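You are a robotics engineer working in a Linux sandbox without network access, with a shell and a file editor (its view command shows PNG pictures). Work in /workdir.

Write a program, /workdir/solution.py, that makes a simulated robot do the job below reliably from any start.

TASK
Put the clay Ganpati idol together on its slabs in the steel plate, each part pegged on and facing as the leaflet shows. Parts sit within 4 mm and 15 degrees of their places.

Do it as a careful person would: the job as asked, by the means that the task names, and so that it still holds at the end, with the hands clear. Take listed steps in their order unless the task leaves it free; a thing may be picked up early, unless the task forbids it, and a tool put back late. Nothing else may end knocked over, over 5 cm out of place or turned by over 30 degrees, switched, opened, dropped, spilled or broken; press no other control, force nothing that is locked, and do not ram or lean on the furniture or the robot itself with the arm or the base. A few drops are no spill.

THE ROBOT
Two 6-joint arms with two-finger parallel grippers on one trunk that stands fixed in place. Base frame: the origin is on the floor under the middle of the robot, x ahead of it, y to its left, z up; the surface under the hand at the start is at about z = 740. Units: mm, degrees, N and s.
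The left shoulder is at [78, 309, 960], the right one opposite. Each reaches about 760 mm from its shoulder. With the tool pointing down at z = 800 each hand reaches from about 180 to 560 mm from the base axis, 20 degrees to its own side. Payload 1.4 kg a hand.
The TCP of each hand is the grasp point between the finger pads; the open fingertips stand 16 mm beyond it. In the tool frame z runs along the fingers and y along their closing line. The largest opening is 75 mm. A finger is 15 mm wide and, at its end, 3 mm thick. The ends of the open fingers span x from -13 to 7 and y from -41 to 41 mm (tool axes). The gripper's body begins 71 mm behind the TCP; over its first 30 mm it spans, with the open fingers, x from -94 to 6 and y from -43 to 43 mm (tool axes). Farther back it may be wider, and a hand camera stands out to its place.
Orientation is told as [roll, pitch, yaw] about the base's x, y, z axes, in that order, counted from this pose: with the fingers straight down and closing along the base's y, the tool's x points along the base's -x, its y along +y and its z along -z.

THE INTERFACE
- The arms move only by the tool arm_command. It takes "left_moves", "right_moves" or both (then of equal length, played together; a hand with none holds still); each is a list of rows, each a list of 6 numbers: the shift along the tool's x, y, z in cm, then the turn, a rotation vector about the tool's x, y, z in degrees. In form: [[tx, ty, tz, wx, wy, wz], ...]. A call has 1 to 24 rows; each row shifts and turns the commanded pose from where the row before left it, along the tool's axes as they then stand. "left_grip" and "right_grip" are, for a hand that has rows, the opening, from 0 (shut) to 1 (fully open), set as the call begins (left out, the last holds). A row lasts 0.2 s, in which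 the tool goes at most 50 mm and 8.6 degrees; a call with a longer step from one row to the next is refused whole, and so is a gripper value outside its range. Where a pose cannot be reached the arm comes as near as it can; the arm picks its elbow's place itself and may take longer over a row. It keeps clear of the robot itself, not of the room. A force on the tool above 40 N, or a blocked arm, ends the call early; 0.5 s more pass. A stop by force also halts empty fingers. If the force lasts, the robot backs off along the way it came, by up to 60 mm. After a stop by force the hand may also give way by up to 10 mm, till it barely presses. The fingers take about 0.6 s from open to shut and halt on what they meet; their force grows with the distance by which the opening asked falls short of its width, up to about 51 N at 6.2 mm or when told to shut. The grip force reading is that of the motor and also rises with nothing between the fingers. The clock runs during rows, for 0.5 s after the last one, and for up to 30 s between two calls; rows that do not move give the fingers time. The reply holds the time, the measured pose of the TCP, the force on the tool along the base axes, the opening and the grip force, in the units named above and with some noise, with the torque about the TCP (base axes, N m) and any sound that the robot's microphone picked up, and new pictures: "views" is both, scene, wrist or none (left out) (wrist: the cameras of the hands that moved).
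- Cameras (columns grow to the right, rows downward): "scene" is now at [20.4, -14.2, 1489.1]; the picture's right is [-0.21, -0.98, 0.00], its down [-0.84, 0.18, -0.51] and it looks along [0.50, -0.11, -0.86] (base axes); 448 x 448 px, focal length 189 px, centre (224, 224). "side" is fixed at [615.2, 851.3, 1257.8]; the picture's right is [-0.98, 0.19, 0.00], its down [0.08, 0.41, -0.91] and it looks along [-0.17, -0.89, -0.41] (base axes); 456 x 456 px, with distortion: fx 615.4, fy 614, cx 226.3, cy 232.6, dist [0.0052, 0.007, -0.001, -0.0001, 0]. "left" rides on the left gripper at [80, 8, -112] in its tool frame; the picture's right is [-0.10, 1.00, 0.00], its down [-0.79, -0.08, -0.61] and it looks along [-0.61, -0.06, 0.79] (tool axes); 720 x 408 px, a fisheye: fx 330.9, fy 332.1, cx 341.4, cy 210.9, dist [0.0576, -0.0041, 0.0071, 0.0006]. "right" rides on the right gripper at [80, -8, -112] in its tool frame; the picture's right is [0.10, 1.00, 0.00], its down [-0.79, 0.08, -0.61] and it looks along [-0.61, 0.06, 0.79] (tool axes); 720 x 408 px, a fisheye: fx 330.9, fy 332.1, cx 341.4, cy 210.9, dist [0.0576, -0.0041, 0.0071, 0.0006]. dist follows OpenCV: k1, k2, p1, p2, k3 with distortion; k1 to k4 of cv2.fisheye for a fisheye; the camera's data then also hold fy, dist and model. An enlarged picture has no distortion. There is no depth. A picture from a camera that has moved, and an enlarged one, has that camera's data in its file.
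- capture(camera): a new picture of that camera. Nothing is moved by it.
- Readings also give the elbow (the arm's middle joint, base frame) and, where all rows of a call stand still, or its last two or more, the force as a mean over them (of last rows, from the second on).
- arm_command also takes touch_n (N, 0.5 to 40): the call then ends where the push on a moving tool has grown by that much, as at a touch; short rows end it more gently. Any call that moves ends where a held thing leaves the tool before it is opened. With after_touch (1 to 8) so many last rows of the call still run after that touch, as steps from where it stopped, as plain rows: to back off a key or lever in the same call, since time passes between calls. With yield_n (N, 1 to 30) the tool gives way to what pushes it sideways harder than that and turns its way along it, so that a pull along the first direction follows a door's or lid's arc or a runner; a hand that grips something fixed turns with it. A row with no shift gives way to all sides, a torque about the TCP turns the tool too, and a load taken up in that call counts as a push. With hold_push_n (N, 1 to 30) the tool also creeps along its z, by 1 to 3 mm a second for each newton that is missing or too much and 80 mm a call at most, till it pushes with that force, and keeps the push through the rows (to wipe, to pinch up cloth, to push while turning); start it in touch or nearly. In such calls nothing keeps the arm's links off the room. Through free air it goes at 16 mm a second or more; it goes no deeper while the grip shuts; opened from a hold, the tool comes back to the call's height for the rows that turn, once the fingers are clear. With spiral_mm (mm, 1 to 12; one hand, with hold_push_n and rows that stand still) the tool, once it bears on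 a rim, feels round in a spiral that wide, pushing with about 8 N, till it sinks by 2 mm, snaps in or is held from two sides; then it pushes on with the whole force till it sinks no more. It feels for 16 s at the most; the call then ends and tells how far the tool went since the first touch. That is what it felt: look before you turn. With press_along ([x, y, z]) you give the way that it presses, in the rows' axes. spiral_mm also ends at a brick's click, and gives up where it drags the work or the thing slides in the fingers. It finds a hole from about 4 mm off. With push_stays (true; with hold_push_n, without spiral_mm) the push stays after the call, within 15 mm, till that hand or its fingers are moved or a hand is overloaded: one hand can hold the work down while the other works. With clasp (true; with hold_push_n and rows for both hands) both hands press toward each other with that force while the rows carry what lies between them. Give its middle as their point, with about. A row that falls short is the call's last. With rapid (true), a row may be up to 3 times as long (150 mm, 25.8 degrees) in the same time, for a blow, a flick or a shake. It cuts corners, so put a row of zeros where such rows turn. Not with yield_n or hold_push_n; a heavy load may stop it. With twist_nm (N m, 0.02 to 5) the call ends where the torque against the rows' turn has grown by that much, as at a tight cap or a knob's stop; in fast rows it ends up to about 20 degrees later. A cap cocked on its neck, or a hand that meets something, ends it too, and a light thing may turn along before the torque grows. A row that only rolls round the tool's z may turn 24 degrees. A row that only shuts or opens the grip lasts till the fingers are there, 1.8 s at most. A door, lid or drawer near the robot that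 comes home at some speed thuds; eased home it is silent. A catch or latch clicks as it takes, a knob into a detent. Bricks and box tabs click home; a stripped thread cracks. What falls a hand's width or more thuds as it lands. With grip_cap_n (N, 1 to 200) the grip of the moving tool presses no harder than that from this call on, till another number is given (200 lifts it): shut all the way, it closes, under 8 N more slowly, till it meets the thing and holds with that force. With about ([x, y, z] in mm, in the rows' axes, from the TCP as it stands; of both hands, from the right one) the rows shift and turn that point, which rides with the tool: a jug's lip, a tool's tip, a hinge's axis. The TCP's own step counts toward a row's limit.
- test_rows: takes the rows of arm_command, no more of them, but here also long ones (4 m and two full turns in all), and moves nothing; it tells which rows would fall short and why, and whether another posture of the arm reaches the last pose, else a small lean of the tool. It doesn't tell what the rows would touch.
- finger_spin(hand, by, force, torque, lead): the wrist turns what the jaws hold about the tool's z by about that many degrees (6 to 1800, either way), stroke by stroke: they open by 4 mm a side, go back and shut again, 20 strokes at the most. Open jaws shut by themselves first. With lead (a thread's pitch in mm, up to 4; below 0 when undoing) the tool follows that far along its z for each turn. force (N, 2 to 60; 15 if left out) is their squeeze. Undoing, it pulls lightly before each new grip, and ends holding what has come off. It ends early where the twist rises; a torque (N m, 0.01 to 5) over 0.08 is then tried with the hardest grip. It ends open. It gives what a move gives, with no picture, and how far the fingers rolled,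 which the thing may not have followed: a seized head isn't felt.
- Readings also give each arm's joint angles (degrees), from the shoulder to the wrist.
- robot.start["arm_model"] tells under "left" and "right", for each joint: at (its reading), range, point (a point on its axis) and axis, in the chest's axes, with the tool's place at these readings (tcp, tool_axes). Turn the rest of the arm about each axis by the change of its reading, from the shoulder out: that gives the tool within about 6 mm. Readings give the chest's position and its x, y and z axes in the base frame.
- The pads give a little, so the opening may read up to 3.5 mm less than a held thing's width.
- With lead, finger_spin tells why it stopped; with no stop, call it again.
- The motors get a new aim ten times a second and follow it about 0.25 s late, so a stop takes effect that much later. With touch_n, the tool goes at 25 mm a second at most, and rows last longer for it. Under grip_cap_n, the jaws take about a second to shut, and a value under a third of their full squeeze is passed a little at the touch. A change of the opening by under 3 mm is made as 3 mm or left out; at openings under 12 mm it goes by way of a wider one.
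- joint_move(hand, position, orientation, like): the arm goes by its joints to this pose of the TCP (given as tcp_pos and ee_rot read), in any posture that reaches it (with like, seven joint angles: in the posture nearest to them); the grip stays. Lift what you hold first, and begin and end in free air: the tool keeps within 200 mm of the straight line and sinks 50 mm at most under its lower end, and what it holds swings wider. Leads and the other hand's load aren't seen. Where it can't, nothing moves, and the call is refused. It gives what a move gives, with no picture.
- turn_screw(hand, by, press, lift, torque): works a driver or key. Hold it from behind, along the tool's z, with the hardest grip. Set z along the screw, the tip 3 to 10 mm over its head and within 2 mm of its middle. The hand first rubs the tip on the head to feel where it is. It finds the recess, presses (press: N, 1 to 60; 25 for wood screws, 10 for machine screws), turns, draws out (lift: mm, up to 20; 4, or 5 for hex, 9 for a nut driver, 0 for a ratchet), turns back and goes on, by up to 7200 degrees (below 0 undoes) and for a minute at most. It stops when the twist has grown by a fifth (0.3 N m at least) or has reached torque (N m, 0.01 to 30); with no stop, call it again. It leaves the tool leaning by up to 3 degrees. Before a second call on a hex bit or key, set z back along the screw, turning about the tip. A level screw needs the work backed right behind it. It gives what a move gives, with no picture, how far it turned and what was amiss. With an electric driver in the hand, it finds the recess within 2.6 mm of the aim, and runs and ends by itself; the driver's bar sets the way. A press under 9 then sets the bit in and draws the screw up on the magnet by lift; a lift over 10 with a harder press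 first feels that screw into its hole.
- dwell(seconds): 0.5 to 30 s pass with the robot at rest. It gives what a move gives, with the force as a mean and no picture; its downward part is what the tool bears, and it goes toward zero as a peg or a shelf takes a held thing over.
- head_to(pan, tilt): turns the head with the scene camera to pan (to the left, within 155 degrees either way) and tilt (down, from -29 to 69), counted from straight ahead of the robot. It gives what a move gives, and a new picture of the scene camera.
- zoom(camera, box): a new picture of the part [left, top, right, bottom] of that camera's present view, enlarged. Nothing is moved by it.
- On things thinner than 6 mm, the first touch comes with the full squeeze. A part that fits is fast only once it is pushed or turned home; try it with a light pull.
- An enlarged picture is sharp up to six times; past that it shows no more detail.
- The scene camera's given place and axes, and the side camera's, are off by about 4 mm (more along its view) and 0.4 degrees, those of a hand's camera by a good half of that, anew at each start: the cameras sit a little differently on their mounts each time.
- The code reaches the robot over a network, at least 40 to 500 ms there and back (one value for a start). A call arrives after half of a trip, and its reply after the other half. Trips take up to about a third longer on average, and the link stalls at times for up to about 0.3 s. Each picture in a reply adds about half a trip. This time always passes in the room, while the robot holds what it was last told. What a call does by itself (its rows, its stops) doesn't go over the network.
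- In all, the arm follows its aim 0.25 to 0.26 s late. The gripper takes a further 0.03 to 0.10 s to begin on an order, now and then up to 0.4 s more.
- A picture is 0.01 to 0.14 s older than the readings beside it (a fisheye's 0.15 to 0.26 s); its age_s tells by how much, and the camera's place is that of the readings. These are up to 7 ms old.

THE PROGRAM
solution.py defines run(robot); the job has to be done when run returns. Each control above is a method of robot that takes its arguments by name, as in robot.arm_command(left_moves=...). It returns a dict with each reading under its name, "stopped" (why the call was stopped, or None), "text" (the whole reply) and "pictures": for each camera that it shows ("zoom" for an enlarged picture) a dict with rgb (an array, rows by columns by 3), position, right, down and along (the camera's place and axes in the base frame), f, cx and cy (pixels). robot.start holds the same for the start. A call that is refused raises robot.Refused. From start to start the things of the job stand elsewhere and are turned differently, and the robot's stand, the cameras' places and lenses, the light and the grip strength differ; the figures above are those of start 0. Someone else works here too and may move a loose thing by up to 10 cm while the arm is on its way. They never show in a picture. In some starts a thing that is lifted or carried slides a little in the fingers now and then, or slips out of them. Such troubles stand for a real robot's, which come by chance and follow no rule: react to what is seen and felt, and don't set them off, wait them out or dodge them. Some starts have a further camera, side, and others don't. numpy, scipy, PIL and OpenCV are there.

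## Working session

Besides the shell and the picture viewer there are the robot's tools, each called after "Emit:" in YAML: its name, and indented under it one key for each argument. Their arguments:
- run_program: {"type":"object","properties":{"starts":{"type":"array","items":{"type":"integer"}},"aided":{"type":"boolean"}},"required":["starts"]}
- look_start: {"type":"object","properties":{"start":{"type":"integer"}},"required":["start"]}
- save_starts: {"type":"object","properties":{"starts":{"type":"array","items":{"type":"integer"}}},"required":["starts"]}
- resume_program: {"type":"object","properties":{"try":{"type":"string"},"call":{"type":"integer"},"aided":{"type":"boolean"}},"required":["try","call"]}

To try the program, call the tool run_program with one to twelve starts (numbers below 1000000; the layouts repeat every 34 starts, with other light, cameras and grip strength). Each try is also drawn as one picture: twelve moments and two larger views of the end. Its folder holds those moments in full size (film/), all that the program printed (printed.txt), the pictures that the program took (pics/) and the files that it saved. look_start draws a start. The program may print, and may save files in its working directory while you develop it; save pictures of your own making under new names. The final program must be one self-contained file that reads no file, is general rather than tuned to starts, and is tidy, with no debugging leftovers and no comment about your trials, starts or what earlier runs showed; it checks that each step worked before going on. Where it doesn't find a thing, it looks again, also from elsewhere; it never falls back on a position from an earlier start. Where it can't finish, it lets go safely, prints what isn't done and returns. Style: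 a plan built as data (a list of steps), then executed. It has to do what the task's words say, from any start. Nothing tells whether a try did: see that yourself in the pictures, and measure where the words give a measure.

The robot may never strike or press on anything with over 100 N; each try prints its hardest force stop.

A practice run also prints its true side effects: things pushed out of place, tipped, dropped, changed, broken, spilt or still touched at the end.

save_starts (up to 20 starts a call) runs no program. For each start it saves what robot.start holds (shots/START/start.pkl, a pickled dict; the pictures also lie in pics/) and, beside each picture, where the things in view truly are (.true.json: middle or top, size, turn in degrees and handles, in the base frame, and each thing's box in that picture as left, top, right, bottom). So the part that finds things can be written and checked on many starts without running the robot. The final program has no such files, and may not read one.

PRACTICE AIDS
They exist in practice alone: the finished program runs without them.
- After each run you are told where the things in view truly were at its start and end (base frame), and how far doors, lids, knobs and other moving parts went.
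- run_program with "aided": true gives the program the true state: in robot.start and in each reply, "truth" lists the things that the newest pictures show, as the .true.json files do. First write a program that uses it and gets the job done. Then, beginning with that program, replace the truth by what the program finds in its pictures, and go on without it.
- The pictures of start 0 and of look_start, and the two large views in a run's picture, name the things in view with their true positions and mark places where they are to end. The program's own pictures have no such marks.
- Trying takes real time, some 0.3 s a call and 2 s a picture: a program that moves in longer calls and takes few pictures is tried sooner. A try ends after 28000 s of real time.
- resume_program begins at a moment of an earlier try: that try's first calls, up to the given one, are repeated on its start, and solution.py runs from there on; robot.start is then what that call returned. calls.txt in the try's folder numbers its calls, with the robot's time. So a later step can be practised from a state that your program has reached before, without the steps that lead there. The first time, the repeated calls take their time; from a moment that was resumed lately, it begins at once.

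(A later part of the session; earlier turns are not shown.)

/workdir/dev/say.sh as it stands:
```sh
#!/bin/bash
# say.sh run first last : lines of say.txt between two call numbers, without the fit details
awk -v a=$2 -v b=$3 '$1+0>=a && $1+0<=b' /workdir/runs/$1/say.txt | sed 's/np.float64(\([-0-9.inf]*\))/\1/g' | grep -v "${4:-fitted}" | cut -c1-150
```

View /workdir/tmp/b.png

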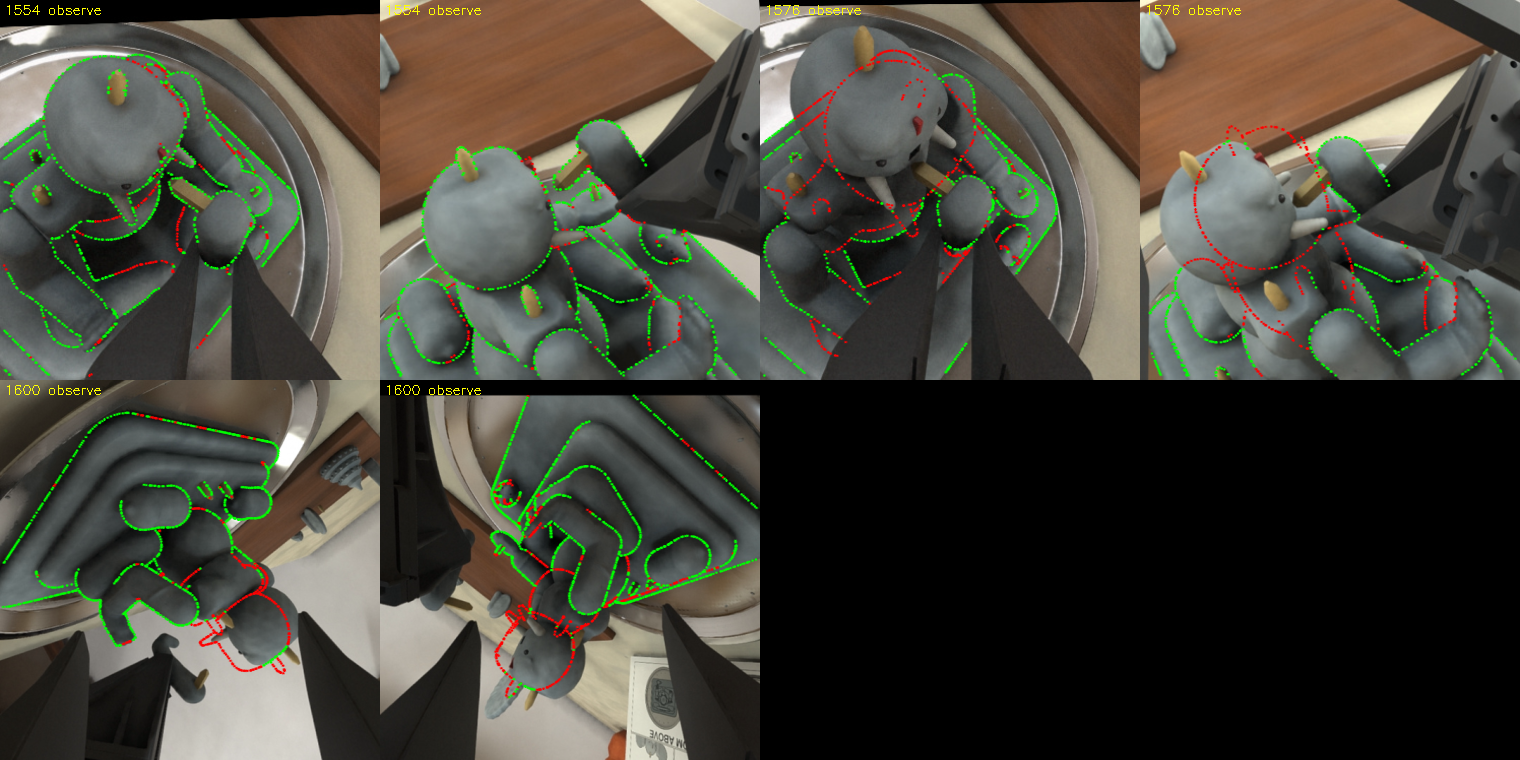

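```bash
cd /workdir && cat src/43_parts.py; sed -n 1,128p src/42_shapes.py | grep -n -A14 "def head\|def trunk\|def belly\|def chest"
```

```text
# ======================================================================== the kinds of parts, and their places

@dataclass(frozen=True)
class Kind:
    """A shape within two corners, the place where it takes its peg, and the turns about z that leave it alike."""
    shape: object
    low: tuple
    high: tuple
    hole: tuple
    alike: int = 1
    way_in: tuple = (0, 0, -1)

    def solid(self):
        return Solid(self.shape, self.low, self.high, float(np.clip(norm(np.subtract(self.high, self.low)) / 140, 0.6, 1.3)))


ROUND = 24
SLABS = Kind(slabs, (-101, -91, 0), (101, 81, 40), (0, 0, 0))
BOLSTER = Kind(bolster, (-26, -13, -11), (26, 13, 12), (0, 0, -9.7), 2)
BELLY = Kind(belly, (-28, -28, -28), (28, 28, 28), (0, 0, -27.8), ROUND)
RIGHT_LEG = Kind(right_leg, (-34, -35, -17), (34, 35, 18), (-14.6, -13, -15.8))
LEFT_LEG = Kind(left_leg, (-34, -35, -17), (34, 35, 18), (14.6, -13, -15.8))
CHEST = Kind(chest, (-41, -23, -21), (41, 22, 22), (0, -0.5, -20.5))
BLESSING_ARM = Kind(blessing_arm, (-13, -32, -24), (12, 32, 25), (1.2, -2.8, -23))
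OPEN_ARM = Kind(open_arm, (-10, -44, -24), (15, 41, 25), (1.35, 5, -23))
HEAD = Kind(head, (-23, -27, -27), (23, 27, 27), (0, 2.1, -26.5))
TRUNK = Kind(trunk, (-10, -26, -51), (28, 16, 12), (0, 0, 0), way_in=tuple(bearing(90, -20)))
EAR = Kind(ear, (-22, -8, -22), (23, 8, 23), (-13.6, 0, -22.7))
CROWN = Kind(crown, (-22, -22, -22), (22, 22, 22), (0, 0, -21.5), ROUND)
MOUSE = Kind(mouse, (-21, -11, -10), (22, 11, 12), (2.3, 0.6, -9.2))
MODAK = Kind(modak, (-10, -10, -11), (10, 10, 11), (0, 0, -11.8), ROUND)
HALO = Kind(halo, (-53, -8, -79), (53, 8, 80), (0, 0, -79))
FINGER = Kind(finger, (-95, 0, -63), (8, 23, 17), (0, 0, 0))
WRIST = Kind(wrist, (-96, -45, -190), (106, 45, -60), (0, 0, 0))


@dataclass(frozen=True)
class Step:
    """A part goes on a peg of another: the peg's foot in that one's axes, its length, and the part's turn on it."""
    name: str
    kind: Kind
    on: str
    peg: tuple
    length: float
    yaw: float = 0.0


PLAN = [
    Step('right bolster', BOLSTER, 'slabs', (-56.4, 43.7, 27.0), 11.0),
    Step('left bolster', BOLSTER, 'slabs', (56.4, 43.7, 27.0), 11.0),
    Step('belly', BELLY, 'slabs', (0, 10.4, 27.0), 11.4),
    Step('right leg', RIGHT_LEG, 'slabs', (-52.4, -25.9, 27.0), 11.6),
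    Step('left leg', LEFT_LEG, 'slabs', (52.4, -25.9, 27.0), 11.6),
    Step('mouse', MOUSE, 'slabs', (40.4, -72.3, 14.8), 8.6),
    Step('chest', CHEST, 'belly', (0, 0, 15.0), 12.5),
    Step('blessing arm', BLESSING_ARM, 'right leg', (-14.2, -0.1, 7.1), 10.0),
    Step('open-handed arm', OPEN_ARM, 'left leg', (14.2, -0.1, 7.1), 10.0),
    Step('head', HEAD, 'chest', (0, -0.5, 8.9), 12.4),
    Step('trunk', TRUNK, 'head', (0, -19.4, -10.9), 15.5),
    Step('right ear', EAR, 'chest', (-32.2, 1.5, 8.9), 12.4, 180),
    Step('left ear', EAR, 'chest', (32.2, 1.5, 8.9), 12.4),
    Step('crown', CROWN, 'head', (0, 2.1, 15.0), 11.0),
    Step('modak', MODAK, 'open-handed arm', (1.5, -30.7, -15.2), 10.0),
    Step('halo', HALO, 'slabs', (0, 53.7, 27.0), 11.3),
]
STEPS = {step.name: step for step in PLAN}
7:def belly(p):
8-    clay = trim(3, egg(p, (0, 0, -8.5), (27.7, 27.8, 28.1)), p[..., 2] - 15.0, -28 - p[..., 2])
9-    return union(clay, peg(p, (0, 0, 16.2), 2.5, 11.3))
10-
11-
12:def chest(p):
13-    p = mirror(p, X)
14-    body = blend(4, egg(p, (0, -0.7, -9.2), (28.5, 22.0, 26.8)), limb(p, (0, 1.0, -3.0, 14.6), (34, 1.5, -1.3, 13.0)))
15-    clay = trim(3, body, p[..., 0] - 40.7, p[..., 2] - 8.9, -21 - p[..., 2])
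16-    return union(clay, peg(p, (32.2, 1.5, 10.3)), peg(p, (0, -0.5, 10.3)))
17-
18-
19-def right_leg(p):
20-    thigh = limb(p, (-4.8, 21.7, -4.9, 12.7), (-18.7, -13.1, -4.8, 14.2))
21-    shin = limb(p, (-15.9, -13.8, -5.7, 12.8), (11.9, -23.9, -8.2, 9.2))
22-    foot = limb(p, (17.3, -24.9, -9.1, 8.1), (25.4, -29.4, -5.3, 6.7), (29.8, -30.4, -1.9, 2.9))
23-    clay = trim(3, blend(2, thigh, shin, foot), p[..., 2] - 7.1, -17 - p[..., 2])
24-    return union(clay, peg(p, (-14.2, -0.1, 6.0)))
25-
26-
--
59:def head(p):
60-    p = mirror(p, X)
61-    skull = blend(3, egg(p, (0, 2.1, -8.2), (22.6, 23.9, 25.9)), egg(p, (8.7, -8.2, 3.1), (9.5, 10.0, 9.5)))
62-    clay = trim(3, skull, -19.4 - p[..., 1], p[..., 2] - 15.0, -27 - p[..., 2])
63-    tusk = limb(p, (12.9, -11.7, -17.2, 3.7), (16.6, -24.3, -20.3, 1.8))
64-    mark = block(p, (0, -17.5, 5.1), (0.9, 2.2, 3.6))
65-    side = np.maximum(p[..., 0], abs(p[..., 2] + 10.9))
66-    socket = outline(side, p[..., 1], [(-9, -25), (2.7, -25), (2.7, -19), (6, -15), (6, -12), (-9, -12)])
67-    return union(np.maximum(clay, -socket), tusk, mark, peg(p, (0, 2.1, 14.9)))
68-
69-
70:def trunk(p):
71-    nose = limb(p, (0.1, -7.4, 1.4, 9.7), (-0.1, -13.7, -15.4, 8.5), (1.0, -17.1, -28.9, 7.5),
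72-                (5.8, -19.1, -40.7, 6.4), (15.9, -20.1, -44.8, 5.3), (23.3, -20.0, -38.9, 4.3))
73-    x, y, z = np.moveaxis(p @ rot(X, -20), -1, 0)
74-    square_peg = outline(np.maximum(abs(x), abs(z)), y, [(-9, -3), (2.6, -3), (2.6, 12.6), (1, 15.5), (-9, 15.5)])
75-    return union(trim(2, nose, p[..., 1]), square_peg)
76-
77-
78-def crown(p):
79-    return lathe(p, (21.6, -22), (21.8, -12.9), (17.7, -11), (18.2, -5.2), (13.3, -2), (13.6, 2.5), (8.0, 7.5),
80-                 (7.6, 11.0), (3.1, 15.2), (1.1, 21.3))
81-
82-
83-def modak(p):
84-    return lathe(p, (13 / 2, -11), (9.5, -7.8), (9.6, -1.7), (6.2, 4.4), (1.2, 10.8))
```

```bash
cd /workdir && grep -n "TROUBLE\|AUDIT\|PICK\|STOPPED" runs/026_start97/say.txt | sed 's/np.float64(\([-0-9.inf]*\))/\1/g' | cut -d: -f2- | cut -c1-330 | head -40
```

```text
103 t175 TROUBLE getting ready the slabs are not where they were seen
262 t434 PICK bolster left 23 12
331 t550 PICK bolster right 51 36
435 t718 PICK bolster right 51 36
522 t855 PICK belly right 55 36
630 t1032 PICK right_leg right 63 24
726 t1188 PICK left_leg right 20 0
749 t1238 STOPPED stopped in row 5 (right hand): the held thing left the tool; the commanded pose is now the measured one
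750 t1240 TROUBLE left leg the right arm stopped in row 5 (right hand): the held thing left the tool; the commanded pose is now the measured one
782 t1289 AUDIT right bolster 0.81 [0.4 2. ]; left bolster 0.86 [0.4 1.2]; belly 0.89 [0.4 0.3]; right leg 0.83 [0.3 0.2];
792 t1304 PICK left_leg right 20 19
891 t1474 PICK mouse left 18 48
1018 t1681 PICK chest right 45 16
1110 t1840 PICK blessing_arm left 20 14
1168 t1955 PICK blessing_arm right 19 36
1279 t2141 PICK open_arm right 20 48
1373 t2299 PICK head left 43 44
1435 t2414 PICK head right 46 36
1556 t2623 AUDIT head 0.90 [2.5 3.8];
1567 t2644 PICK trunk left 18 51
1636 t2773 PICK trunk right 13 37
1754 t2970 PICK ear right 5 50
1856 t3148 AUDIT right ear 0.81 [ 4.3 12.5];
1856 t3148 TROUBLE right ear unseated False
1866 t3165 PICK ear right 14 27
1899 t3235 STOPPED stopped in row 1 (right hand): the held thing left the tool; the commanded pose is now the measured one
1904 t3242 TROUBLE right ear the right arm stopped in row 1 (right hand): the held thing left the tool; the commanded pose is now the measured one
1939 t3302 AUDIT right bolster 0.90 [0.5 1.4]; left bolster 0.82 [0.1 1.3]; belly 0.91 [0.6 0.6]; right leg 0.76 [2.  8.2]; left leg 0.82 [2.7 5.7]; mouse 0.40 [ 1.3 22.4]; chest 0.05 [2.6 4.1]; blessing arm 0.80 [ 2.9 18.8]; open-handed arm 0.89 [2.2 4.2]; head 0.04 [1.4 1.9]; trunk 0.08 [2.4 5.5];
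1939 t3302 TROUBLE mouse unseated False
1939 t3302 TROUBLE chest unseated True
1939 t3302 TROUBLE blessing arm unseated False
1939 t3302 TROUBLE head unseated True
1939 t3302 TROUBLE trunk unseated True
2596 t4339 TROUBLE mouse it is nowhere to be seen
3170 t5231 TROUBLE chest it is nowhere to be seen
3183 t5252 PICK blessing_arm right 20 37
```

```bash
cd /workdir && bash dev/say.sh 026_start97 1740 1905 'STATE\|arrived\|way True' | cut -c1-170; python dev/show.py 026_start97 c 1810 1900 | cut -c1-60; python dev/show.py 026_start97 $(awk '$1>=1800 && $1<=1900 && ($3=="shares"||$3=="sighted"||$3=="AUDIT"){print $1}' runs/026_start97/say.txt)
```

```text
1743 t2952 fitted idol [-0.1  0.  -0.1 -0.1 -0.7 -0.4] cam [-1.1  0.4  0.4] ('trunk', array([-0.5, -2.1,  0.7,  0.2,  0.2, -0.1]))
1743 t2952 shares 0.95 0.83 [2.1 3.6]
1754 t2970 seen ear True 0.96 [ 0.2  0.3 -0.2]
1754 t2970 seen crown True 0.8 [ 0.3  0.2 -0.6]
1754 t2970 seen ear False 0.38 [-3.3  3.3  2.6]
1754 t2970 direct [(15.0, 'right')]
1754 t2970 detours left 0 []
1754 t2970 detours right 42 [(42.1, 'rest'), (19.0, 'rest'), (16.3, 'pass')]
1754 t2970 PICK ear right 5 50
1762 t2998 sighted 0.94 [-0.2  0.3 -0.8] [ 0.1  0.1 -0. ]
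1768 t3006 sighted 0.97 [-0.5 -0.3  0.5] [ 0.2 -0.  -0.2]
1775 t3020 gripped 5.1 3.1 22.9 [-0.  -0.5 -2.2]
1782 t3030 load 1 0.93 [ 0.7 -3.5  0.3] [  7.3  -1.1 -12.5] 3.1
1782 t3030 onward [(1.5, 'seat')]
1790 t3042 load 14 0.68 [ 4.6  0.4 -2.4] [-0.2  9.9 -2.3] 3.1
1796 t3048 fitted idol [0.1 0.1 0.1 0.4 0.2 0.6] cam [0.5 0.7 1. ] ('load', array([-0.1, -6.9,  0.3, -2.1, -0.1,  0.8]))
1796 t3048 shares 0.93 0.97 [31.2  3.9]
1805 t3061 fitted idol [ 0.1 -0.   0.2  0.2 -0.4 -0.3] cam [0.6 0.3 0.6] ('load', array([-0. , -0.9,  0.3,  0. , -0.3,  0.1]))
1805 t3061 shares 0.92 0.93 [15.7  1.5]
1814 t3080 lowered -0.31
1817 t3081 fitted idol [ 0.  -0.  -0.  -0.2  0.3 -0.3] cam [0.2 0.5 0.5] ('load', array([ 0.9, -0.3,  0.8, -0.1, -0.3, -0.1]))
1817 t3081 shares 0.92 0.95 [-0.1  0.5]
1826 t3096 fitted idol [ 0.   0.1 -0.1  0.3 -0.3  0.3] cam [0.5 0.1 0.8] ('right ear', array([-5. ,  1.6, -8.3,  0.4,  0.3, -0.1]))
1826 t3096 shares 0.91 0.91 [ 4.2 10.9]
1856 t3148 fitted idol [-0.2 -0.3 -0.3 -0.   0.5 -0.5] cam [-0.7 -0.1 -1.4] [ 0.9 -1.  -0.3] [ 0.5 -0.  -0.3] ('right ear', array([-1.4, -0.5, -1.1,  
1856 t3148 AUDIT right ear 0.81 [ 4.3 12.5];
1856 t3148 TROUBLE right ear unseated False
1866 t3165 fitted idol [ 0.2 -0.1  0.4 -1.2  0.4  0.2] cam [-0.4  0.9 -0.2]
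1866 t3165 seen ear True 0.86 [-0.9  0.4 -0.3]
1866 t3165 direct [(10.9, 'left'), (9.2, 'right')]
1866 t3165 PICK ear right 14 27
1873 t3189 sighted 0.84 [0.5 0.4 0.2] [-0.  -0.  -0.3]
1878 t3197 sighted 0.79 [ 0.  -0.1 -0.3] [ 0.3 -0.1  0. ]
1888 t3215 gripped 13.8 12.5 19.4 [-0.2  0.3 -0.9]
1897 t3231 load 14 0.36 [-0.2 -0.7 -0.1] [ 6.3 -8.4 -3.9] 11.4
1897 t3231 onward [(42.5, 'rest'), (22.8, 'rest'), (19.3, 'rest')]
1899 t3235 STOPPED stopped in row 1 (right hand): the held thing left the tool; the commanded pose is now the measured one
1904 t3242 TROUBLE right ear the right arm stopped in row 1 (right hand): the held thing left the tool; the commanded pose is now the measured one
1810 7.9 0.5833842973025815 1.8 [ 0.4  0.4 -1. ]
1811 3.7 0.5796742646340723 -0.3 [0.6 0.8 0.1]
1812 2.1 0.7685420240961042 0.4 [ 0.2  0.  -0.2]
1813 0.8 0.6867490485833009 1.2 [ 1.   1.  -0.4]
1814 0.7 0.7928597047361787 1.9 [1.5 0.  0.5]
1818 14.0 7.005815185162542e-14 0.0 [ 0.8 -0.2  0.3]
1819 10.4 1.2410006950095662 -0.1 [-0.1  0.2  0.2]
1820 8.0 1.2900571119046123 1.0 [-0.2  0.2  0.3]
1821 5.2 1.1249178937807776 1.7 [-1.   0.6  0.8]
1822 -1.0 1.2126956958750972 -1.0 [ 1.3 -0.1  0.8]
1873 29.0 2.6501721074391438 0.0 [ 0.9 -0.1  0.2]
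1874 16.9 1.5735976651095356 -1.1 [-0.5 -0.6 -0.8]
1875 7.2 0.7873342747768596 0.2 [-0.8  1.  -1.1]
1876 -1.0 0.6021965159273028 -0.7 [0.  0.9 1.3]
1878 17.0 0.945904102140908 0.0 [0.4 0.1 0.4]
1879 12.1 0.8930162739414544 0.1 [-1.2  0.2 -0.3]
1880 7.4 1.0001231049167814 0.5 [0.  0.2 0.6]
1881 1.2 0.7861639336947592 -0.8 [-2.   0.3 -0.5]
1882 0.2 1.095036793773311 -0.6 [ 0.   0.6 -0.5]
1883 1.7 2.1407208096387444 0.9 [ 3.5  0.8 -0.7]
1884 0.8 1.056105716360936 1.7 [-1.6  0.   0. ]
1885 -3.2 2.155619128035249 -2.3 [0.7 0.1 0.6]
1886 -1.0 0.6228100230743049 -0.1 [-0.4 -0.1  0.8]
1888 18.0 8.944550705896105e-15 0.0 [-0.1  0.3  0.1]
1889 17.2 1.86067383136344 2.7 [ 0.2  0.  -0.6]
1890 15.6 3.8073803794642527 4.6 [ 0.1  0.7 -0.8]
1891 15.4 4.590389268683143 7.9 [-2.8 -0.7 -2.4]
1892 13.0 4.783983342348684 9.0 [ 0.8 -0.8 -2.1]
```

View /workdir/tmp/a.png

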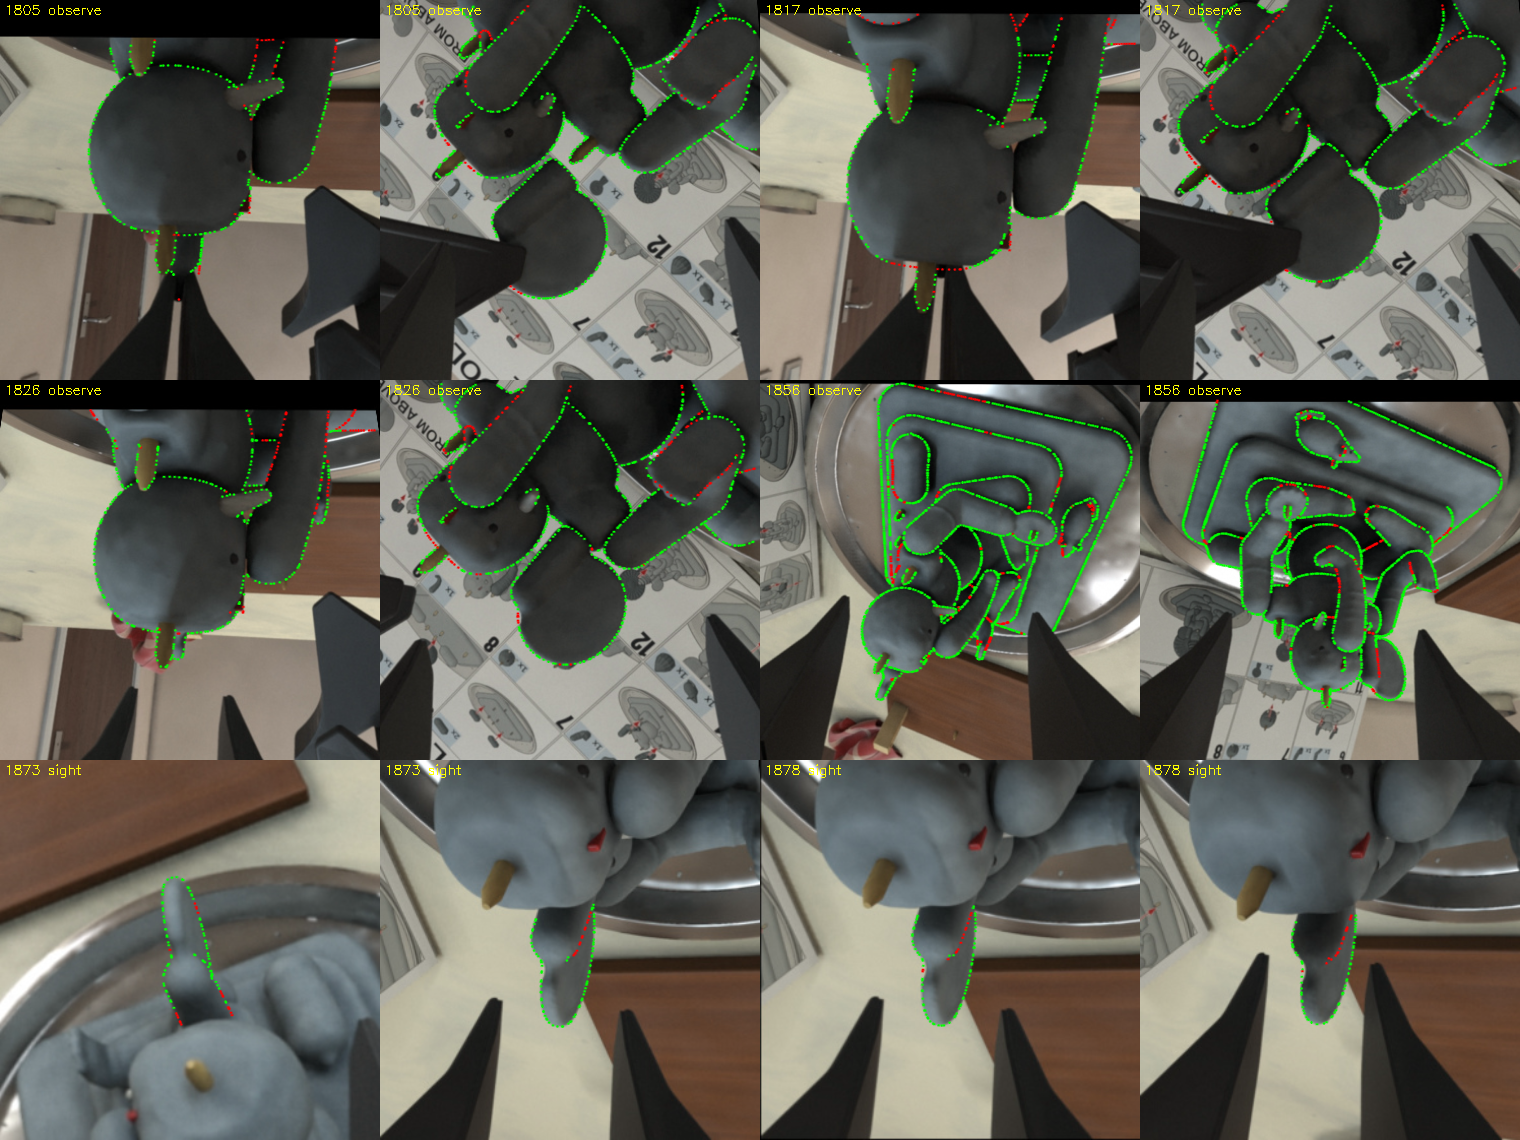

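```bash
cd /workdir && for d in runs/025_start* runs/026_start* runs/022_start*; do awk -v d=${d#runs/} '
/ gripped /{g=$4" "$5}
/ PICK /{p=$4" "$5" "$6" "$7}
/ lowered /{low=$4}
/fitted idol.*(right ear|left ear)/{f=$0; sub(/.*\(.(right|left) ear., array\(/,"",f); sub(/\)\)/,"",f); side=($0~/right ear/)?"R":"L"; want=1; next}
want && /shares/{s=$0; sub(/.*\[/,"[",s); print d,$1,side,p,"| g",g,"| low",low,"|",f,s}
{want=0}' $d/say.txt; done | sed 's/  */ /g'
```

```text
025_start54 1453 R ear left 36 12 | g 5.0 5.3 | low -1.14 | [-4.4, -0.8, -0.2, 0.4, 0.4, -0. ] [3.3 5.2]
025_start54 1568 L ear right 14 12 | g 13.8 14.0 | low -0.44 | [ 3.7, 0.7, -0.2, 0.5, 0.1, -0.2] [2. 3.]
025_start56 1539 R ear right 5 48 | g 5.0 3.8 | low -0.57 | [-4.9, 0. , 1.6, -0.3, 0.2, 0.2] [2.4 5.7]
025_start56 1773 L ear left 41 9 | g 41.4 40.0 | low 10.12 | [ 6.4, 0.8, -0.4, -0.2, 0.3, 0.3] [3. 5.1]
025_start57 1606 R ear left 14 36 | g 13.8 13.0 | low 6.93 | [-5.3, -1.2, -1.9, -0.6, -0.6, -6.3] [3.2 8. ]
025_start57 1799 L ear left 44 12 | g 43.7 42.0 | low 1.22 | [ 4.8, 2.9, -0.5, -0.1, 0.3, 0.1] [2.1 4.4]
025_start58 3313 R ear left 15 48 | g 14.7 14.3 | low -0.66 | [-4.1, 0.3, 0.2, 0.1, 0.5, 0.4] [2.5 5.5]
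025_start58 3413 L ear right 5 12 | g 5.0 6.1 | low -0.82 | [ 2.1, 1.8, -2.5, -0.3, 0.2, 0.1] [1.5 4.1]
025_start59 1396 R ear right 14 1 | g 13.8 14.3 | low -0.97 | [-4.1, -0.4, -0.4, 0.3, 0.5, -0.4] [3.5 3.9]
025_start60 1806 L ear right 42 24 | g 5.0 4.9 | low 0.22 | [ 1.1, 0.5, -0.4, 0.1, 0. , -0. ] [2. 3.2]
025_start60 2421 R ear left 36 11 | g 5.0 6.1 | low -0.38 | [-4.3, -2.1, 2.1, 0. , 0.3, -0.4] [2.6 5.7]
025_start62 1533 R ear left 14 17 | g 13.8 12.4 | low -0.3 | [-2.6, 0.4, 1.1, -0. , -0.1, -0.2] [2.2 3.5]
025_start62 1630 L ear right 5 36 | g 5.0 5.8 | low -0.82 | [ 1.8, -1.1, -0.5, 0.2, 0. , -0. ] [1.4 2.4]
025_start63 1894 R ear left 36 36 | g 5.0 3.8 | low -0.45 | [-1.7, -0.5, -0.5, 0.4, 0.2, 0.1] [2.1 3. ]
025_start63 2095 L ear right 14 31 | g 14.0 12.2 | low -0.57 | [ 1. , -1.1, -0.3, 0.4, 0. , 0. ] [1.2 1.6]
026_start30 1627 R ear right 5 36 | g 5.0 5.5 | low -0.49 | [-5.5, 0.9, -1.2, 0.6, 0.1, -0.2] [3.4 5.8]
026_start30 1798 L ear left 36 36 | g 5.0 6.0 | low -0.57 | [ 4.4, 0.4, -0.7, -0.3, -0. , -0.1] [2.4 4.6]
026_start31 1587 R ear right 5 12 | g 5.0 6.1 | low -0.38 | [-3.7, 2.1, 0.9, -0.6, -0.2, -0.6] [2.1 4.2]
026_start31 1735 L ear left 44 0 | g 5.0 5.8 | low -0.79 | [ 3.5, 2.4, -0.8, -0.3, 0.3, -0.2] [1.4 4.3]
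026_start32 1699 R ear right 14 12 | g 13.8 13.2 | low -0.52 | [-4.8, 1. , -1.9, 0.6, 0.2, -0. ] [3.2 6.1]
026_start32 1787 L ear right 14 24 | g 13.8 13.2 | low -1.36 | [ 2.1, 0.3, -0.2, -0.3, 0.2, 0.2] [0.9 2.6]
026_start32 2100 L ear right 5 0 | g 5.0 5.9 | low -0.37 | [ 4.9, -0.1, 0.2, 0. , -0.4, -1.5] [2. 4.7]
026_start33 1881 R ear right 5 24 | g 5.0 6.0 | low -0.72 | [-4.9, 2.5, 3.3, -0.6, 0.3, 0.2] [2.2 6.9]
026_start33 1980 L ear left 42 12 | g 42.0 39.8 | low 0.77 | [ 3. , -1.7, -2.3, -0.1, 0.1, -0.1] [2.1 4.8]
026_start89 1807 R ear right 14 28 | g 13.8 13.0 | low -0.36 | [-4.9, 0.7, -0.6, -0.1, 0. , -0. ] [3.6 5.7]
026_start89 2010 L ear right 14 12 | g 13.8 13.9 | low -0.33 | [ 4.9, -0.9, -1.3, -0.4, 0.1, -0.2] [2.2 5. ]
026_start91 1436 R ear left 5 36 | g 5.0 6.0 | low 0.08 | [-5. , -1.7, 1.4, -0. , -0.3, -0.3] [2.6 6. ]
026_start91 1597 L ear left 5 48 | g 5.0 4.8 | low 0.16 | [ 2.5, 0.9, 0.3, 0.5, 0.2, -0.1] [1.6 3.1]
026_start92 1526 R ear left 15 48 | g 14.7 14.1 | low -1.62 | [-3.3, 0.6, -1.7, -0.5, -0. , 0.7] [2. 4.3]
026_start92 1619 L ear right 5 12 | g 5.0 6.1 | low -0.86 | [ 4.1, 0.9, -1. , -0.3, -0.2, 0.3] [2.3 5.3]
026_start95 1566 R ear right 14 24 | g 13.8 13.6 | low -0.42 | [ 4. , -0.3, -1. , -0.1, -0. , 0.1] [3.2 4.5]
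026_start95 1711 L ear left 44 0 | g 5.0 5.3 | low -0.63 | [-4.4, -1.1, 0. , 0. , 0.2, 0.1] [2.5 5.7]
026_start95 2339 L ear left 14 48 | g 13.8 12.5 | low -0.76 | [-4.7, 0.1, -0. , -0. , 0.2, -0.1] [2.6 5.5]
026_start97 1826 R ear right 5 50 | g 5.1 3.1 | low -0.31 | [-5. , 1.6, -8.3, 0.4, 0.3, -0.1] [ 4.2 10.9]
022_start102 1812 R ear left 44 9 | g 5.0 6.1 | low -0.73 | [-4.7, -0.6, 0.2, 0. , 0.4, 0.2] [2.6 5.1]
022_start103 1402 R ear left 43 45 | g 5.0 3.6 | low -0.59 | [-2.5, -0. , 0.3, 0. , 0. , 0.3] [1.9 3. ]
022_start103 1488 L ear right 14 24 | g 14.0 12.5 | low -0.68 | [ 3.4, -0.3, -0.1, 0.1, 0.1, 0.2] [1.6 3.3]
022_start105 1936 R ear right 5 50 | g 5.1 2.8 | low 4.93 | [-2.9, 0.2, -0.2, 0. , -0.2, 0.2] [2.4 3. ]
022_start105 2032 L ear right 14 40 | g 14.0 12.7 | low -0.26 | [ 5. , 1.1, 2.1, 0.3, -0.1, -1. ] [2.4 5.5]
022_start108 1590 R ear right 5 24 | g 5.0 5.9 | low -0.81 | [-4.5, -0.9, -0.2, 0.8, 0.2, 0.1] [2. 5.1]
022_start110 1441 R ear right 44 67 | g 43.8 42.0 | low -0.44 | [-1.8, -0.2, 0.2, 0.1, -0. , 0.2] [2. 2.5]
022_start110 1757 L ear left 42 0 | g 42.0 40.3 | low 0.75 | [ 2. , 0.5, -0. , -0.1, 0.2, 0.2] [1.8 4.3]
022_start112 1397 R ear left 44 12 | g 5.0 6.0 | low -0.17 | [-4.4, -0.8, -1.3, 0.4, 0.3, 0.2] [2.8 5.1]
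022_start112 1525 L ear right 5 36 | g 5.0 5.8 | low -0.09 | [ 4. , 0.1, -1.5, 0.5, -0.6, -0.3] [2.2 4.2]
022_start113 1715 R ear left 44 4 | g 5.0 6.1 | low -0.54 | [-4.5, -0.6, -0.8, 0.5, 0.4, 0.2] [2.6 5.2]
022_start113 1799 L ear right 5 12 | g 5.0 5.7 | low -0.64 | [ 2.5, 2.1, -1.7, -0.4, 0.2, -0.4] [1.7 3.4]
022_start116 2073 R ear right 5 12 | g 5.0 6.0 | low -0.32 | [-4.4, -0.9, -0.7, 0.3, 0.4, 0.1] [2.5 4.6]
022_start116 2227 L ear left 44 1 | g 5.0 6.0 | low -0.77 | [ 0.6, -0.1, -1.3, 0.1, 0.1, 0. ] [0.7 2. ]
022_start117 1800 R ear left 42 8 | g 5.0 6.0 | low -0.6 | [-5.1, -1.7, 1.2, 0. , 0.2, 0.2] [2.4 5.9]
022_start117 2067 L ear left 43 49 | g 5.0 6.0 | low -0.56 | [ 3.4, 3.3, -0.7, -0.8, 0. , 0.1] [2.5 5.3]
022_start120 2024 R ear right 5 1 | g 5.0 5.2 | low -0.38 | [-4.9, -0. , 1.3, -1.7, 0.4, 0.3] [2. 5.9]
022_start120 2163 L ear left 44 1 | g 5.0 6.1 | low -0.04 | [ 4.7, 1.8, 1.2, 0.4, -0.1, 0.2] [2.9 5.8]
```

```bash
cd /workdir && cat src/54_grasps.py; grep -n -A10 "def ear" src/42_shapes.py
```

```text
# ======================================================================== ways to hold a part

STAND_OFF = 50.0
TO_TAKE, TO_LEAVE = 12.0, 7.0
PINCH, HALO_DISC = np.array([1.0, 0, 6]), np.array([0, 0.4, 27.6])
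ON_THE_PAD = np.array([[1, 0, 1], [1, 0, 7], [1, 0, 11], [1, 0, 13.5], [5, 0, 12]])
FINGER_CORNERS = np.array([[7, 2, 16, 0], [-4, 2, 16, 0], [7, 22, -55, 0], [-47, 13, -29, 0], [-90, 20, -55, 0.0]])
WRIST_CORES = np.array([[-80, 30, -74, 14], [-80, -30, -74, 14], [-8, 30, -74, 14], [-8, -30, -74, 14], [87, 0, -121.5, 14],
                        *WRIST_MOTORS])


@functools.cache
def pinches(kind):
    """Pairs of spots on a part's skin that flat pads can squeeze, with the line of each squeeze and its cost."""
    solid = kind.solid
    random = np.random.default_rng(0)
    starts, normals = np.split(random.choice(np.c_[solid.points, solid.normals], 16000), 2, 1)
    lines = normals + random.normal(0, 0.1, normals.shape)
    lines[abs(lines[:, 2]) < 0.12, 2] = 0
    lines = unit(lines)
    ends = starts - 2 * lines
    for _ in range(24):
        ends += solid.distance(ends)[:, None] * lines
    across = bearing(*np.meshgrid(np.arange(0, 180, 6), np.arange(-75, 76, 15))).reshape(-1, 3)
    upper = starts[starts[:, 2] > starts[:, 2].min() + 5]
    extremes = np.array([upper[[(upper @ line).argmax(), (upper @ line).argmin()]] for line in across])
    skews = np.r_[angle(normals, lines) + angle(solid.slope(ends), -lines), 1.5 * angle(extremes[:, 0] - extremes[:, 1], across)]
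    spots, lines = np.r_[np.stack([starts, ends], 1), extremes][skews < 28], np.r_[lines, across][skews < 28]
    skews = skews[skews < 28]
    middles, widths = spots.mean(1), np.einsum('ij,ij->i', spots[:, 0] - spots[:, 1], lines)
    ring = 2.2 * bearing(np.arange(0, 360, 45), 0) @ np.swapaxes(frame(lines, [1, 0.3, 0.2]), 1, 2)
    sharp = solid.distance(spots[:, :, None] + ring[:, None]).max(2)
    lever = abs(np.einsum('ij,ij->i', kind.hole - middles, np.cross(lines, kind.way_in)))
    costs = ((skews / 12) ** 2 + (norm(np.cross(solid.centroid - middles, lines)) / (6 + solid.radius / 3)) ** 2
             + (lever / 14) ** 2 + 2 * np.minimum(sharp.max(1), 1) ** 2)
    good = (widths > 4) & (widths < 63) & (sharp.min(1) < 1)
    return spots[good], lines[good], widths[good], costs[good]


def spread_pinches(kind, up):
    """The best pinch of each neighbourhood; those come first that are level as the part lies or as it will stand."""
    spots, lines, widths, costs = pinches(kind)
    turns, middles = rot(Z, np.arange(kind.alike) * 360 / kind.alike), spots.mean(1)
    ranks = np.where(costs < 10, costs + np.minimum(12 * abs(lines @ np.c_[Z, up]).min(1), 2.5), np.inf)
    while np.isfinite(ranks.min()):
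        k = ranks.argmin()
        yield spots[k], lines[k], widths[k], costs[k]
        for R in turns:
            near = norm(middles - R @ middles[k]) < 2 + kind.solid.radius / (4 if abs(lines[k, 2]) > 0.8 or kind is HALO else 8)
            ranks[near & (abs(lines @ R @ lines[k]) > 0.96)] = np.inf


def on_the_pad(x, z):
    return (x < 5.5) & (z < 14.5) & (z - x < 18)


def grasps_of(kind, up):
    """Poses of a part in the tool's axes in which the fingers can take it, with the width and the cost of each.

    up is the way up in the part's axes as it lies."""
    swing, flip = (a.ravel() for a in np.meshgrid(np.arange(0, 360, 12), [0, 180]))
    in_tool = pose((rot(Z, flip) @ rot(Y, swing))[:, None], ON_THE_PAD).reshape(-1, 4, 4)
    skin, found = thinned(kind.solid.points, 2500), []
    for spots, line, width, cost in spread_pinches(kind, up):
        to_pinch = inv(pose(frame(line, -up if abs(line @ up) < 0.9 else up[[1, 2, 0]])[:, [1, 2, 0]], spots.mean(0)))
        points, (x, _, z) = apply(to_pinch, skin), apply(in_tool @ to_pinch, spots).T
        fits = on_the_pad(x, z).all(0)
        edges = (z.max(0) / 10) ** 4 + (np.maximum(x.max(0), 0) / 4.4) ** 4
        fits &= WRIST.solid.distance(apply(in_tool, points[:150])).min(1) > 9
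        points = mirror(apply(in_tool, points[abs(points[:, 1]) > width / 2 - 1][:300]), Y) - Y * width / 2
        for spare, least in ((3, 0.5), (TO_TAKE, 2.5)):
            fits &= FINGER.solid.distance(points - Y * spare / 2).min(1, initial=9) > least
        edges += np.maximum(3 - FINGER.solid.distance(points[:, points[0, :, 1] > 2]).min(1, initial=3), 0)
        found += [(G @ to_pinch, width, cost + edge) for G, edge in zip(in_tool[fits], edges[fits])]
    return found


def slipperiness(piece, grasps, widths):
    """What it costs that a part is apt to turn or slip in grasps.

    The trunk slips when held by its tail. The heavy halo needs the pads well inside its disc; pinched askew, it turns
    the board that it is pegged on."""
    pads = apply(inv(grasps), PINCH)
    if piece.kind is TRUNK:
        return 6 * (widths < 7.5) + (np.minimum(pads[:, 2] + 15, 0) / 12) ** 2
    if piece.kind is not HALO:
        return 25 * (widths < 6.5) * (piece.kind is not EAR)
    x, _, z = (pads - HALO_DISC).T
    sound = (abs(grasps[:, 1, 1]) > 0.95) & (np.hypot(x, z) < 42)
    skew = np.degrees(np.arccos(np.minimum(abs(grasps[:, 1, 1]), 1)))
    return np.where(sound, (x / 15) ** 2 + (skew / 4) ** 2, 25 if piece.T[2, 2] < 0.75 else 200)


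def squared(kind, grasp):
    """A part's pose in the tool's axes once the pads have shut on it: the halo's flat faces turn into them."""
    if kind is not HALO or abs(grasp[1, 1]) < 0.95:
        return grasp
    grasp = turned(grasp, np.degrees(np.cross(grasp[:3, 1] * np.sign(grasp[1, 1]), Y)), PINCH)
    return shifted(grasp, -apply(grasp, HALO_DISC)[1] * Y)


def alike_poses(kind, T, most=ROUND):
    """The poses (alike, ..., 4, 4) in which a part looks as it does at T."""
    count = min(kind.alike, most)
    return np.array([T @ pose(rot(Z, 360 * k / count)) for k in range(count)])


def backed(tools, distance):
    return tools @ pose(p=-np.multiply.outer(distance, Z))


def crowding(gaps):
    """What it costs to come so near to something with the fingers."""
    return np.where(gaps > 0.3, 9 / (np.clip(gaps, 0, 8) + 1) - 1, np.inf)


class Visits:
    """What it costs an arm to take or leave a part with its tool at each pose of a table; a column's rows are choices.

    The empty hand comes or goes along its fingers, opened by spare; the loaded one by lift. Costs are first told by
    reach and posture alone; check() adds what the nearness of obstacles costs, which may be undercut by grace.
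    Postures cost more that leave the joints less than slack to make up for a part that turns in the fingers."""

    def __init__(self, arm, tools, widths, costs, spare, lift, obstacles, grace=0.0, slack=0.0):
        self.arm, self.tools, self.spare, self.lift, self.obstacles = arm, tools, spare, lift, obstacles
        self.widths, self.grace = np.broadcast_to(widths, tools.shape[:2]), grace
        self.cost, self.checked = np.full(tools.shape[:2], np.inf), np.zeros(tools.shape[:2], bool)
        near = (norm(tools[..., :3, 3] - SHOULDER[arm.hand]) < 780) & (tools[..., 2, 3] - 100 * tools[..., 2, 2] > TABLE)
        for cells in np.array_split(np.argwhere(near), 1 + near.sum() // 4000):
            T = tools[tuple(cells.T)]
            q, margin = arm.solve(np.array([T, shifted(T, lift), backed(T, STAND_OFF)]))
            cells, T, elbow, margin = (a[margin.min(0) > 2.5] for a in (cells, T, q[0, :, 2], margin.min(0)))
            corners = FINGER_CORNERS + np.multiply.outer(self.widths[tuple(cells.T)] + spare, [[0, 0.5, 0, 0]])
            clear = np.min([clearance(obstacles, carried(T, balls), 1)
                            for balls in (corners, corners * [1, -1, 1, 1], WRIST_CORES)], 0) > 0.9 - grace
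            posture = 9 / np.maximum(margin, 1) + np.maximum(slack - margin, 0) + (angle(T[:, :3, 2], -Z) / 60) ** 2 + 3 * T[:, 2, 1] ** 2
            self.cost[tuple(cells.T)] = np.where(clear, posture + (np.maximum(70 - elbow, 0) / 20) ** 2, np.inf)
        self.cost += costs

    def check(self, rows, columns):
        new = ~self.checked[rows, columns] & np.isfinite(self.cost[rows, columns])
        self.checked[rows, columns] = True
        rows, columns = rows[new], columns[new]
        for spare, back, lift in ((1, 0, 0), (0, 0, 0), (1, 18, 0), (0, 0, 0.4), (1, STAND_OFF, 0), (0, 0, 1)):
            q = self.arm.solve(shifted(backed(self.tools[rows, columns], back), lift * self.lift))[0]
            gaps = self.arm.leeway(q, self.widths[rows, columns] + spare * self.spare, self.obstacles)
            self.cost[rows, columns] += np.where(self.arm.allowed(q), crowding(gaps + self.grace) / 4, np.inf)
            clear = np.isfinite(self.cost[rows, columns])
            rows, columns = rows[clear], columns[clear]

    def best(self, column):
        return self.tools[self.cost[:, column].argmin(), column]


def cheapest(visits, count=1, costs=0.0):
    """The columns that cost least for all visits together, and their costs."""
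    for _ in range(40):
        total = costs + sum(visit.cost.min(0) for visit in visits)
        order = np.argsort(total)[:np.isfinite(total).sum()]
        known = np.all([visit.checked[visit.cost[:, order].argmin(0), order] for visit in visits], 0)
        if known[:count].all():
            break
        for visit in visits:
            rows = np.argsort(visit.cost[:, order[~known][:32]], 0)[:1 + 32 // (~known).sum()]
            visit.check(rows.ravel(), np.resize(order[~known][:32], rows.size))
    return order[known][:count], total[order[known][:count]]


def resemble(grasps, grasp):
    return ((np.einsum('ijk,jk', grasps[:, :3, :3], grasp[:3, :3]) > 2.9)
            & (norm(inv(grasps)[:, :3, 3] - inv(grasp)[:3, 3]) < 10))


def varied(visits, grasps, costs, count):
    """The cheapest of the grasps for a visit, leaving out those that are much like a cheaper one; and their costs."""
    costs, chosen, totals = costs.copy(), [], []
    while len(chosen) < count and len((batch := cheapest([visits], 30, costs))[0]):
        for k, total in zip(*batch):
            if np.isfinite(costs[k]):
                chosen, totals = chosen + [k], totals + [total]
                costs[resemble(grasps, grasps[k])] = np.inf
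    return np.array(chosen, int), np.array(totals)


def squeezed(solid, skin, grasp):
    """A grasp centred on what lies between the fingers, with its width and cost. skin holds points and their normals.

    The flat faces of the halo turn into the pads when they are pinched askew."""
    points = apply(grasp, skin[:, :3])
    covered = np.flatnonzero(on_the_pad(points[:, 0], points[:, 2]))
    if len(covered) < 20 or WRIST.solid.distance(points[:150]).min() < 9:
        return grasp, 0.0, np.inf
    ends = covered[np.argsort(points[covered, 1])][[[0, 1, 2, 3], [-1, -2, -3, -4]]]
    spots, normals = points[ends].mean(1), skin[ends, 3:].mean(1) @ grasp[:3, :3].T
    line = spots[1] - spots[0]
    if solid is HALO.solid and abs(grasp[1, 1]) > 0.95:
        line = grasp[:3, 1] * line[1] / grasp[1, 1]
    skew = max(angle([-normals[0], normals[1], Y], line).max(), angle(normals[1] - normals[0], Y))
    lever = norm(np.cross(points.mean(0) - spots.mean(0), unit(line))) / (6 + solid.radius / 3)
    cost = 6 + (skew / 9) ** 2 + lever ** 2 + 30 * (skew > 25) + 100 * (not 4 < line[1] < 63)
    return shifted(grasp, -spots[:, 1].mean() * Y), line[1], cost


def makeshift_grasps(arm, piece, usual, lift, obstacles):
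    """Like grasps_of, for a part that is hard to get at: poses that the arm can take are tried, and the best varied.

    The first ones are the usual grasps set askew, and poses that point away from the shoulder."""
    solid, outward, count = piece.solid, piece.centre - SHOULDER[arm.hand], 40000
    spread = RANDOM.choice([0.3, 1], count)
    axes = (rot(Z, np.degrees(np.arctan2(outward[1], outward[0])) + spread * RANDOM.laplace(0, 40, count))
            @ rot(Y, spread * RANDOM.triangular(-43, 0, 52, count) - 52) @ DOWN @ rot(Z, RANDOM.laplace(0, 20, count)))
    tools = RANDOM.permutation(np.r_[
        pose(axes, apply(piece.T, RANDOM.choice(solid.points, count)) - axes @ [3, 0, 12]),
        RANDOM.choice(alike_poses(piece.kind, piece.T), count) @ inv(RANDOM.choice(usual, count))
        @ nudge(RANDOM.normal(0, (10, 6, 10, 2, 1, 3), (count, 6)))])
    skin, found = thinned(np.c_[solid.points, solid.normals], 3000), []
    for _ in range(4):
        tools = tools[np.isfinite(Visits(arm, tools[None], 0, 0, 0, lift, obstacles).cost[0])][:800]
        if not len(tools):
            break
        grasps, widths, costs = map(np.array, zip(*(squeezed(solid, skin, grasp) for grasp in inv(tools) @ piece.T)))
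        totals = costs + slipperiness(piece, grasps, widths)
        visits = Visits(arm, piece.T @ inv(grasps)[None], widths, totals, TO_TAKE, lift, obstacles)
        best = np.argsort(visits.cost[0])[:120]
        visits.check(0 * best, best)
        found += [(grasps[k], widths[k], costs[k]) for k in best if visits.cost[0, k] < np.inf]
        parents = tools[np.argsort(np.minimum(visits.cost[0] + 20 * ~visits.checked[0], totals + 40))[:40]]
        tools = RANDOM.choice(parents, 6000) @ nudge(RANDOM.normal(0, (3, 2, 4, 2, 1, 2), (6000, 6)))
    return found
53:def ear(p):
54-    root = limb(p, (-13.2, 0, -22, 7.8), (-13.8, 0, 6.0, 6.8))
55-    flap = rounded(2, egg(p * [1, 0, 1], (2.7, 0, 0.3), (19.2, 20, 21.8)), abs(p[..., 1]) - 2.5)
56-    return trim(2, blend(2, root, flap), -22 - p[..., 2])
57-
58-
59-def head(p):
60-    p = mirror(p, X)
61-    skull = blend(3, egg(p, (0, 2.1, -8.2), (22.6, 23.9, 25.9)), egg(p, (8.7, -8.2, 3.1), (9.5, 10.0, 9.5)))
62-    clay = trim(3, skull, -19.4 - p[..., 1], p[..., 2] - 15.0, -27 - p[..., 2])
63-    tusk = limb(p, (12.9, -11.7, -17.2, 3.7), (16.6, -24.3, -20.3, 1.8))
```

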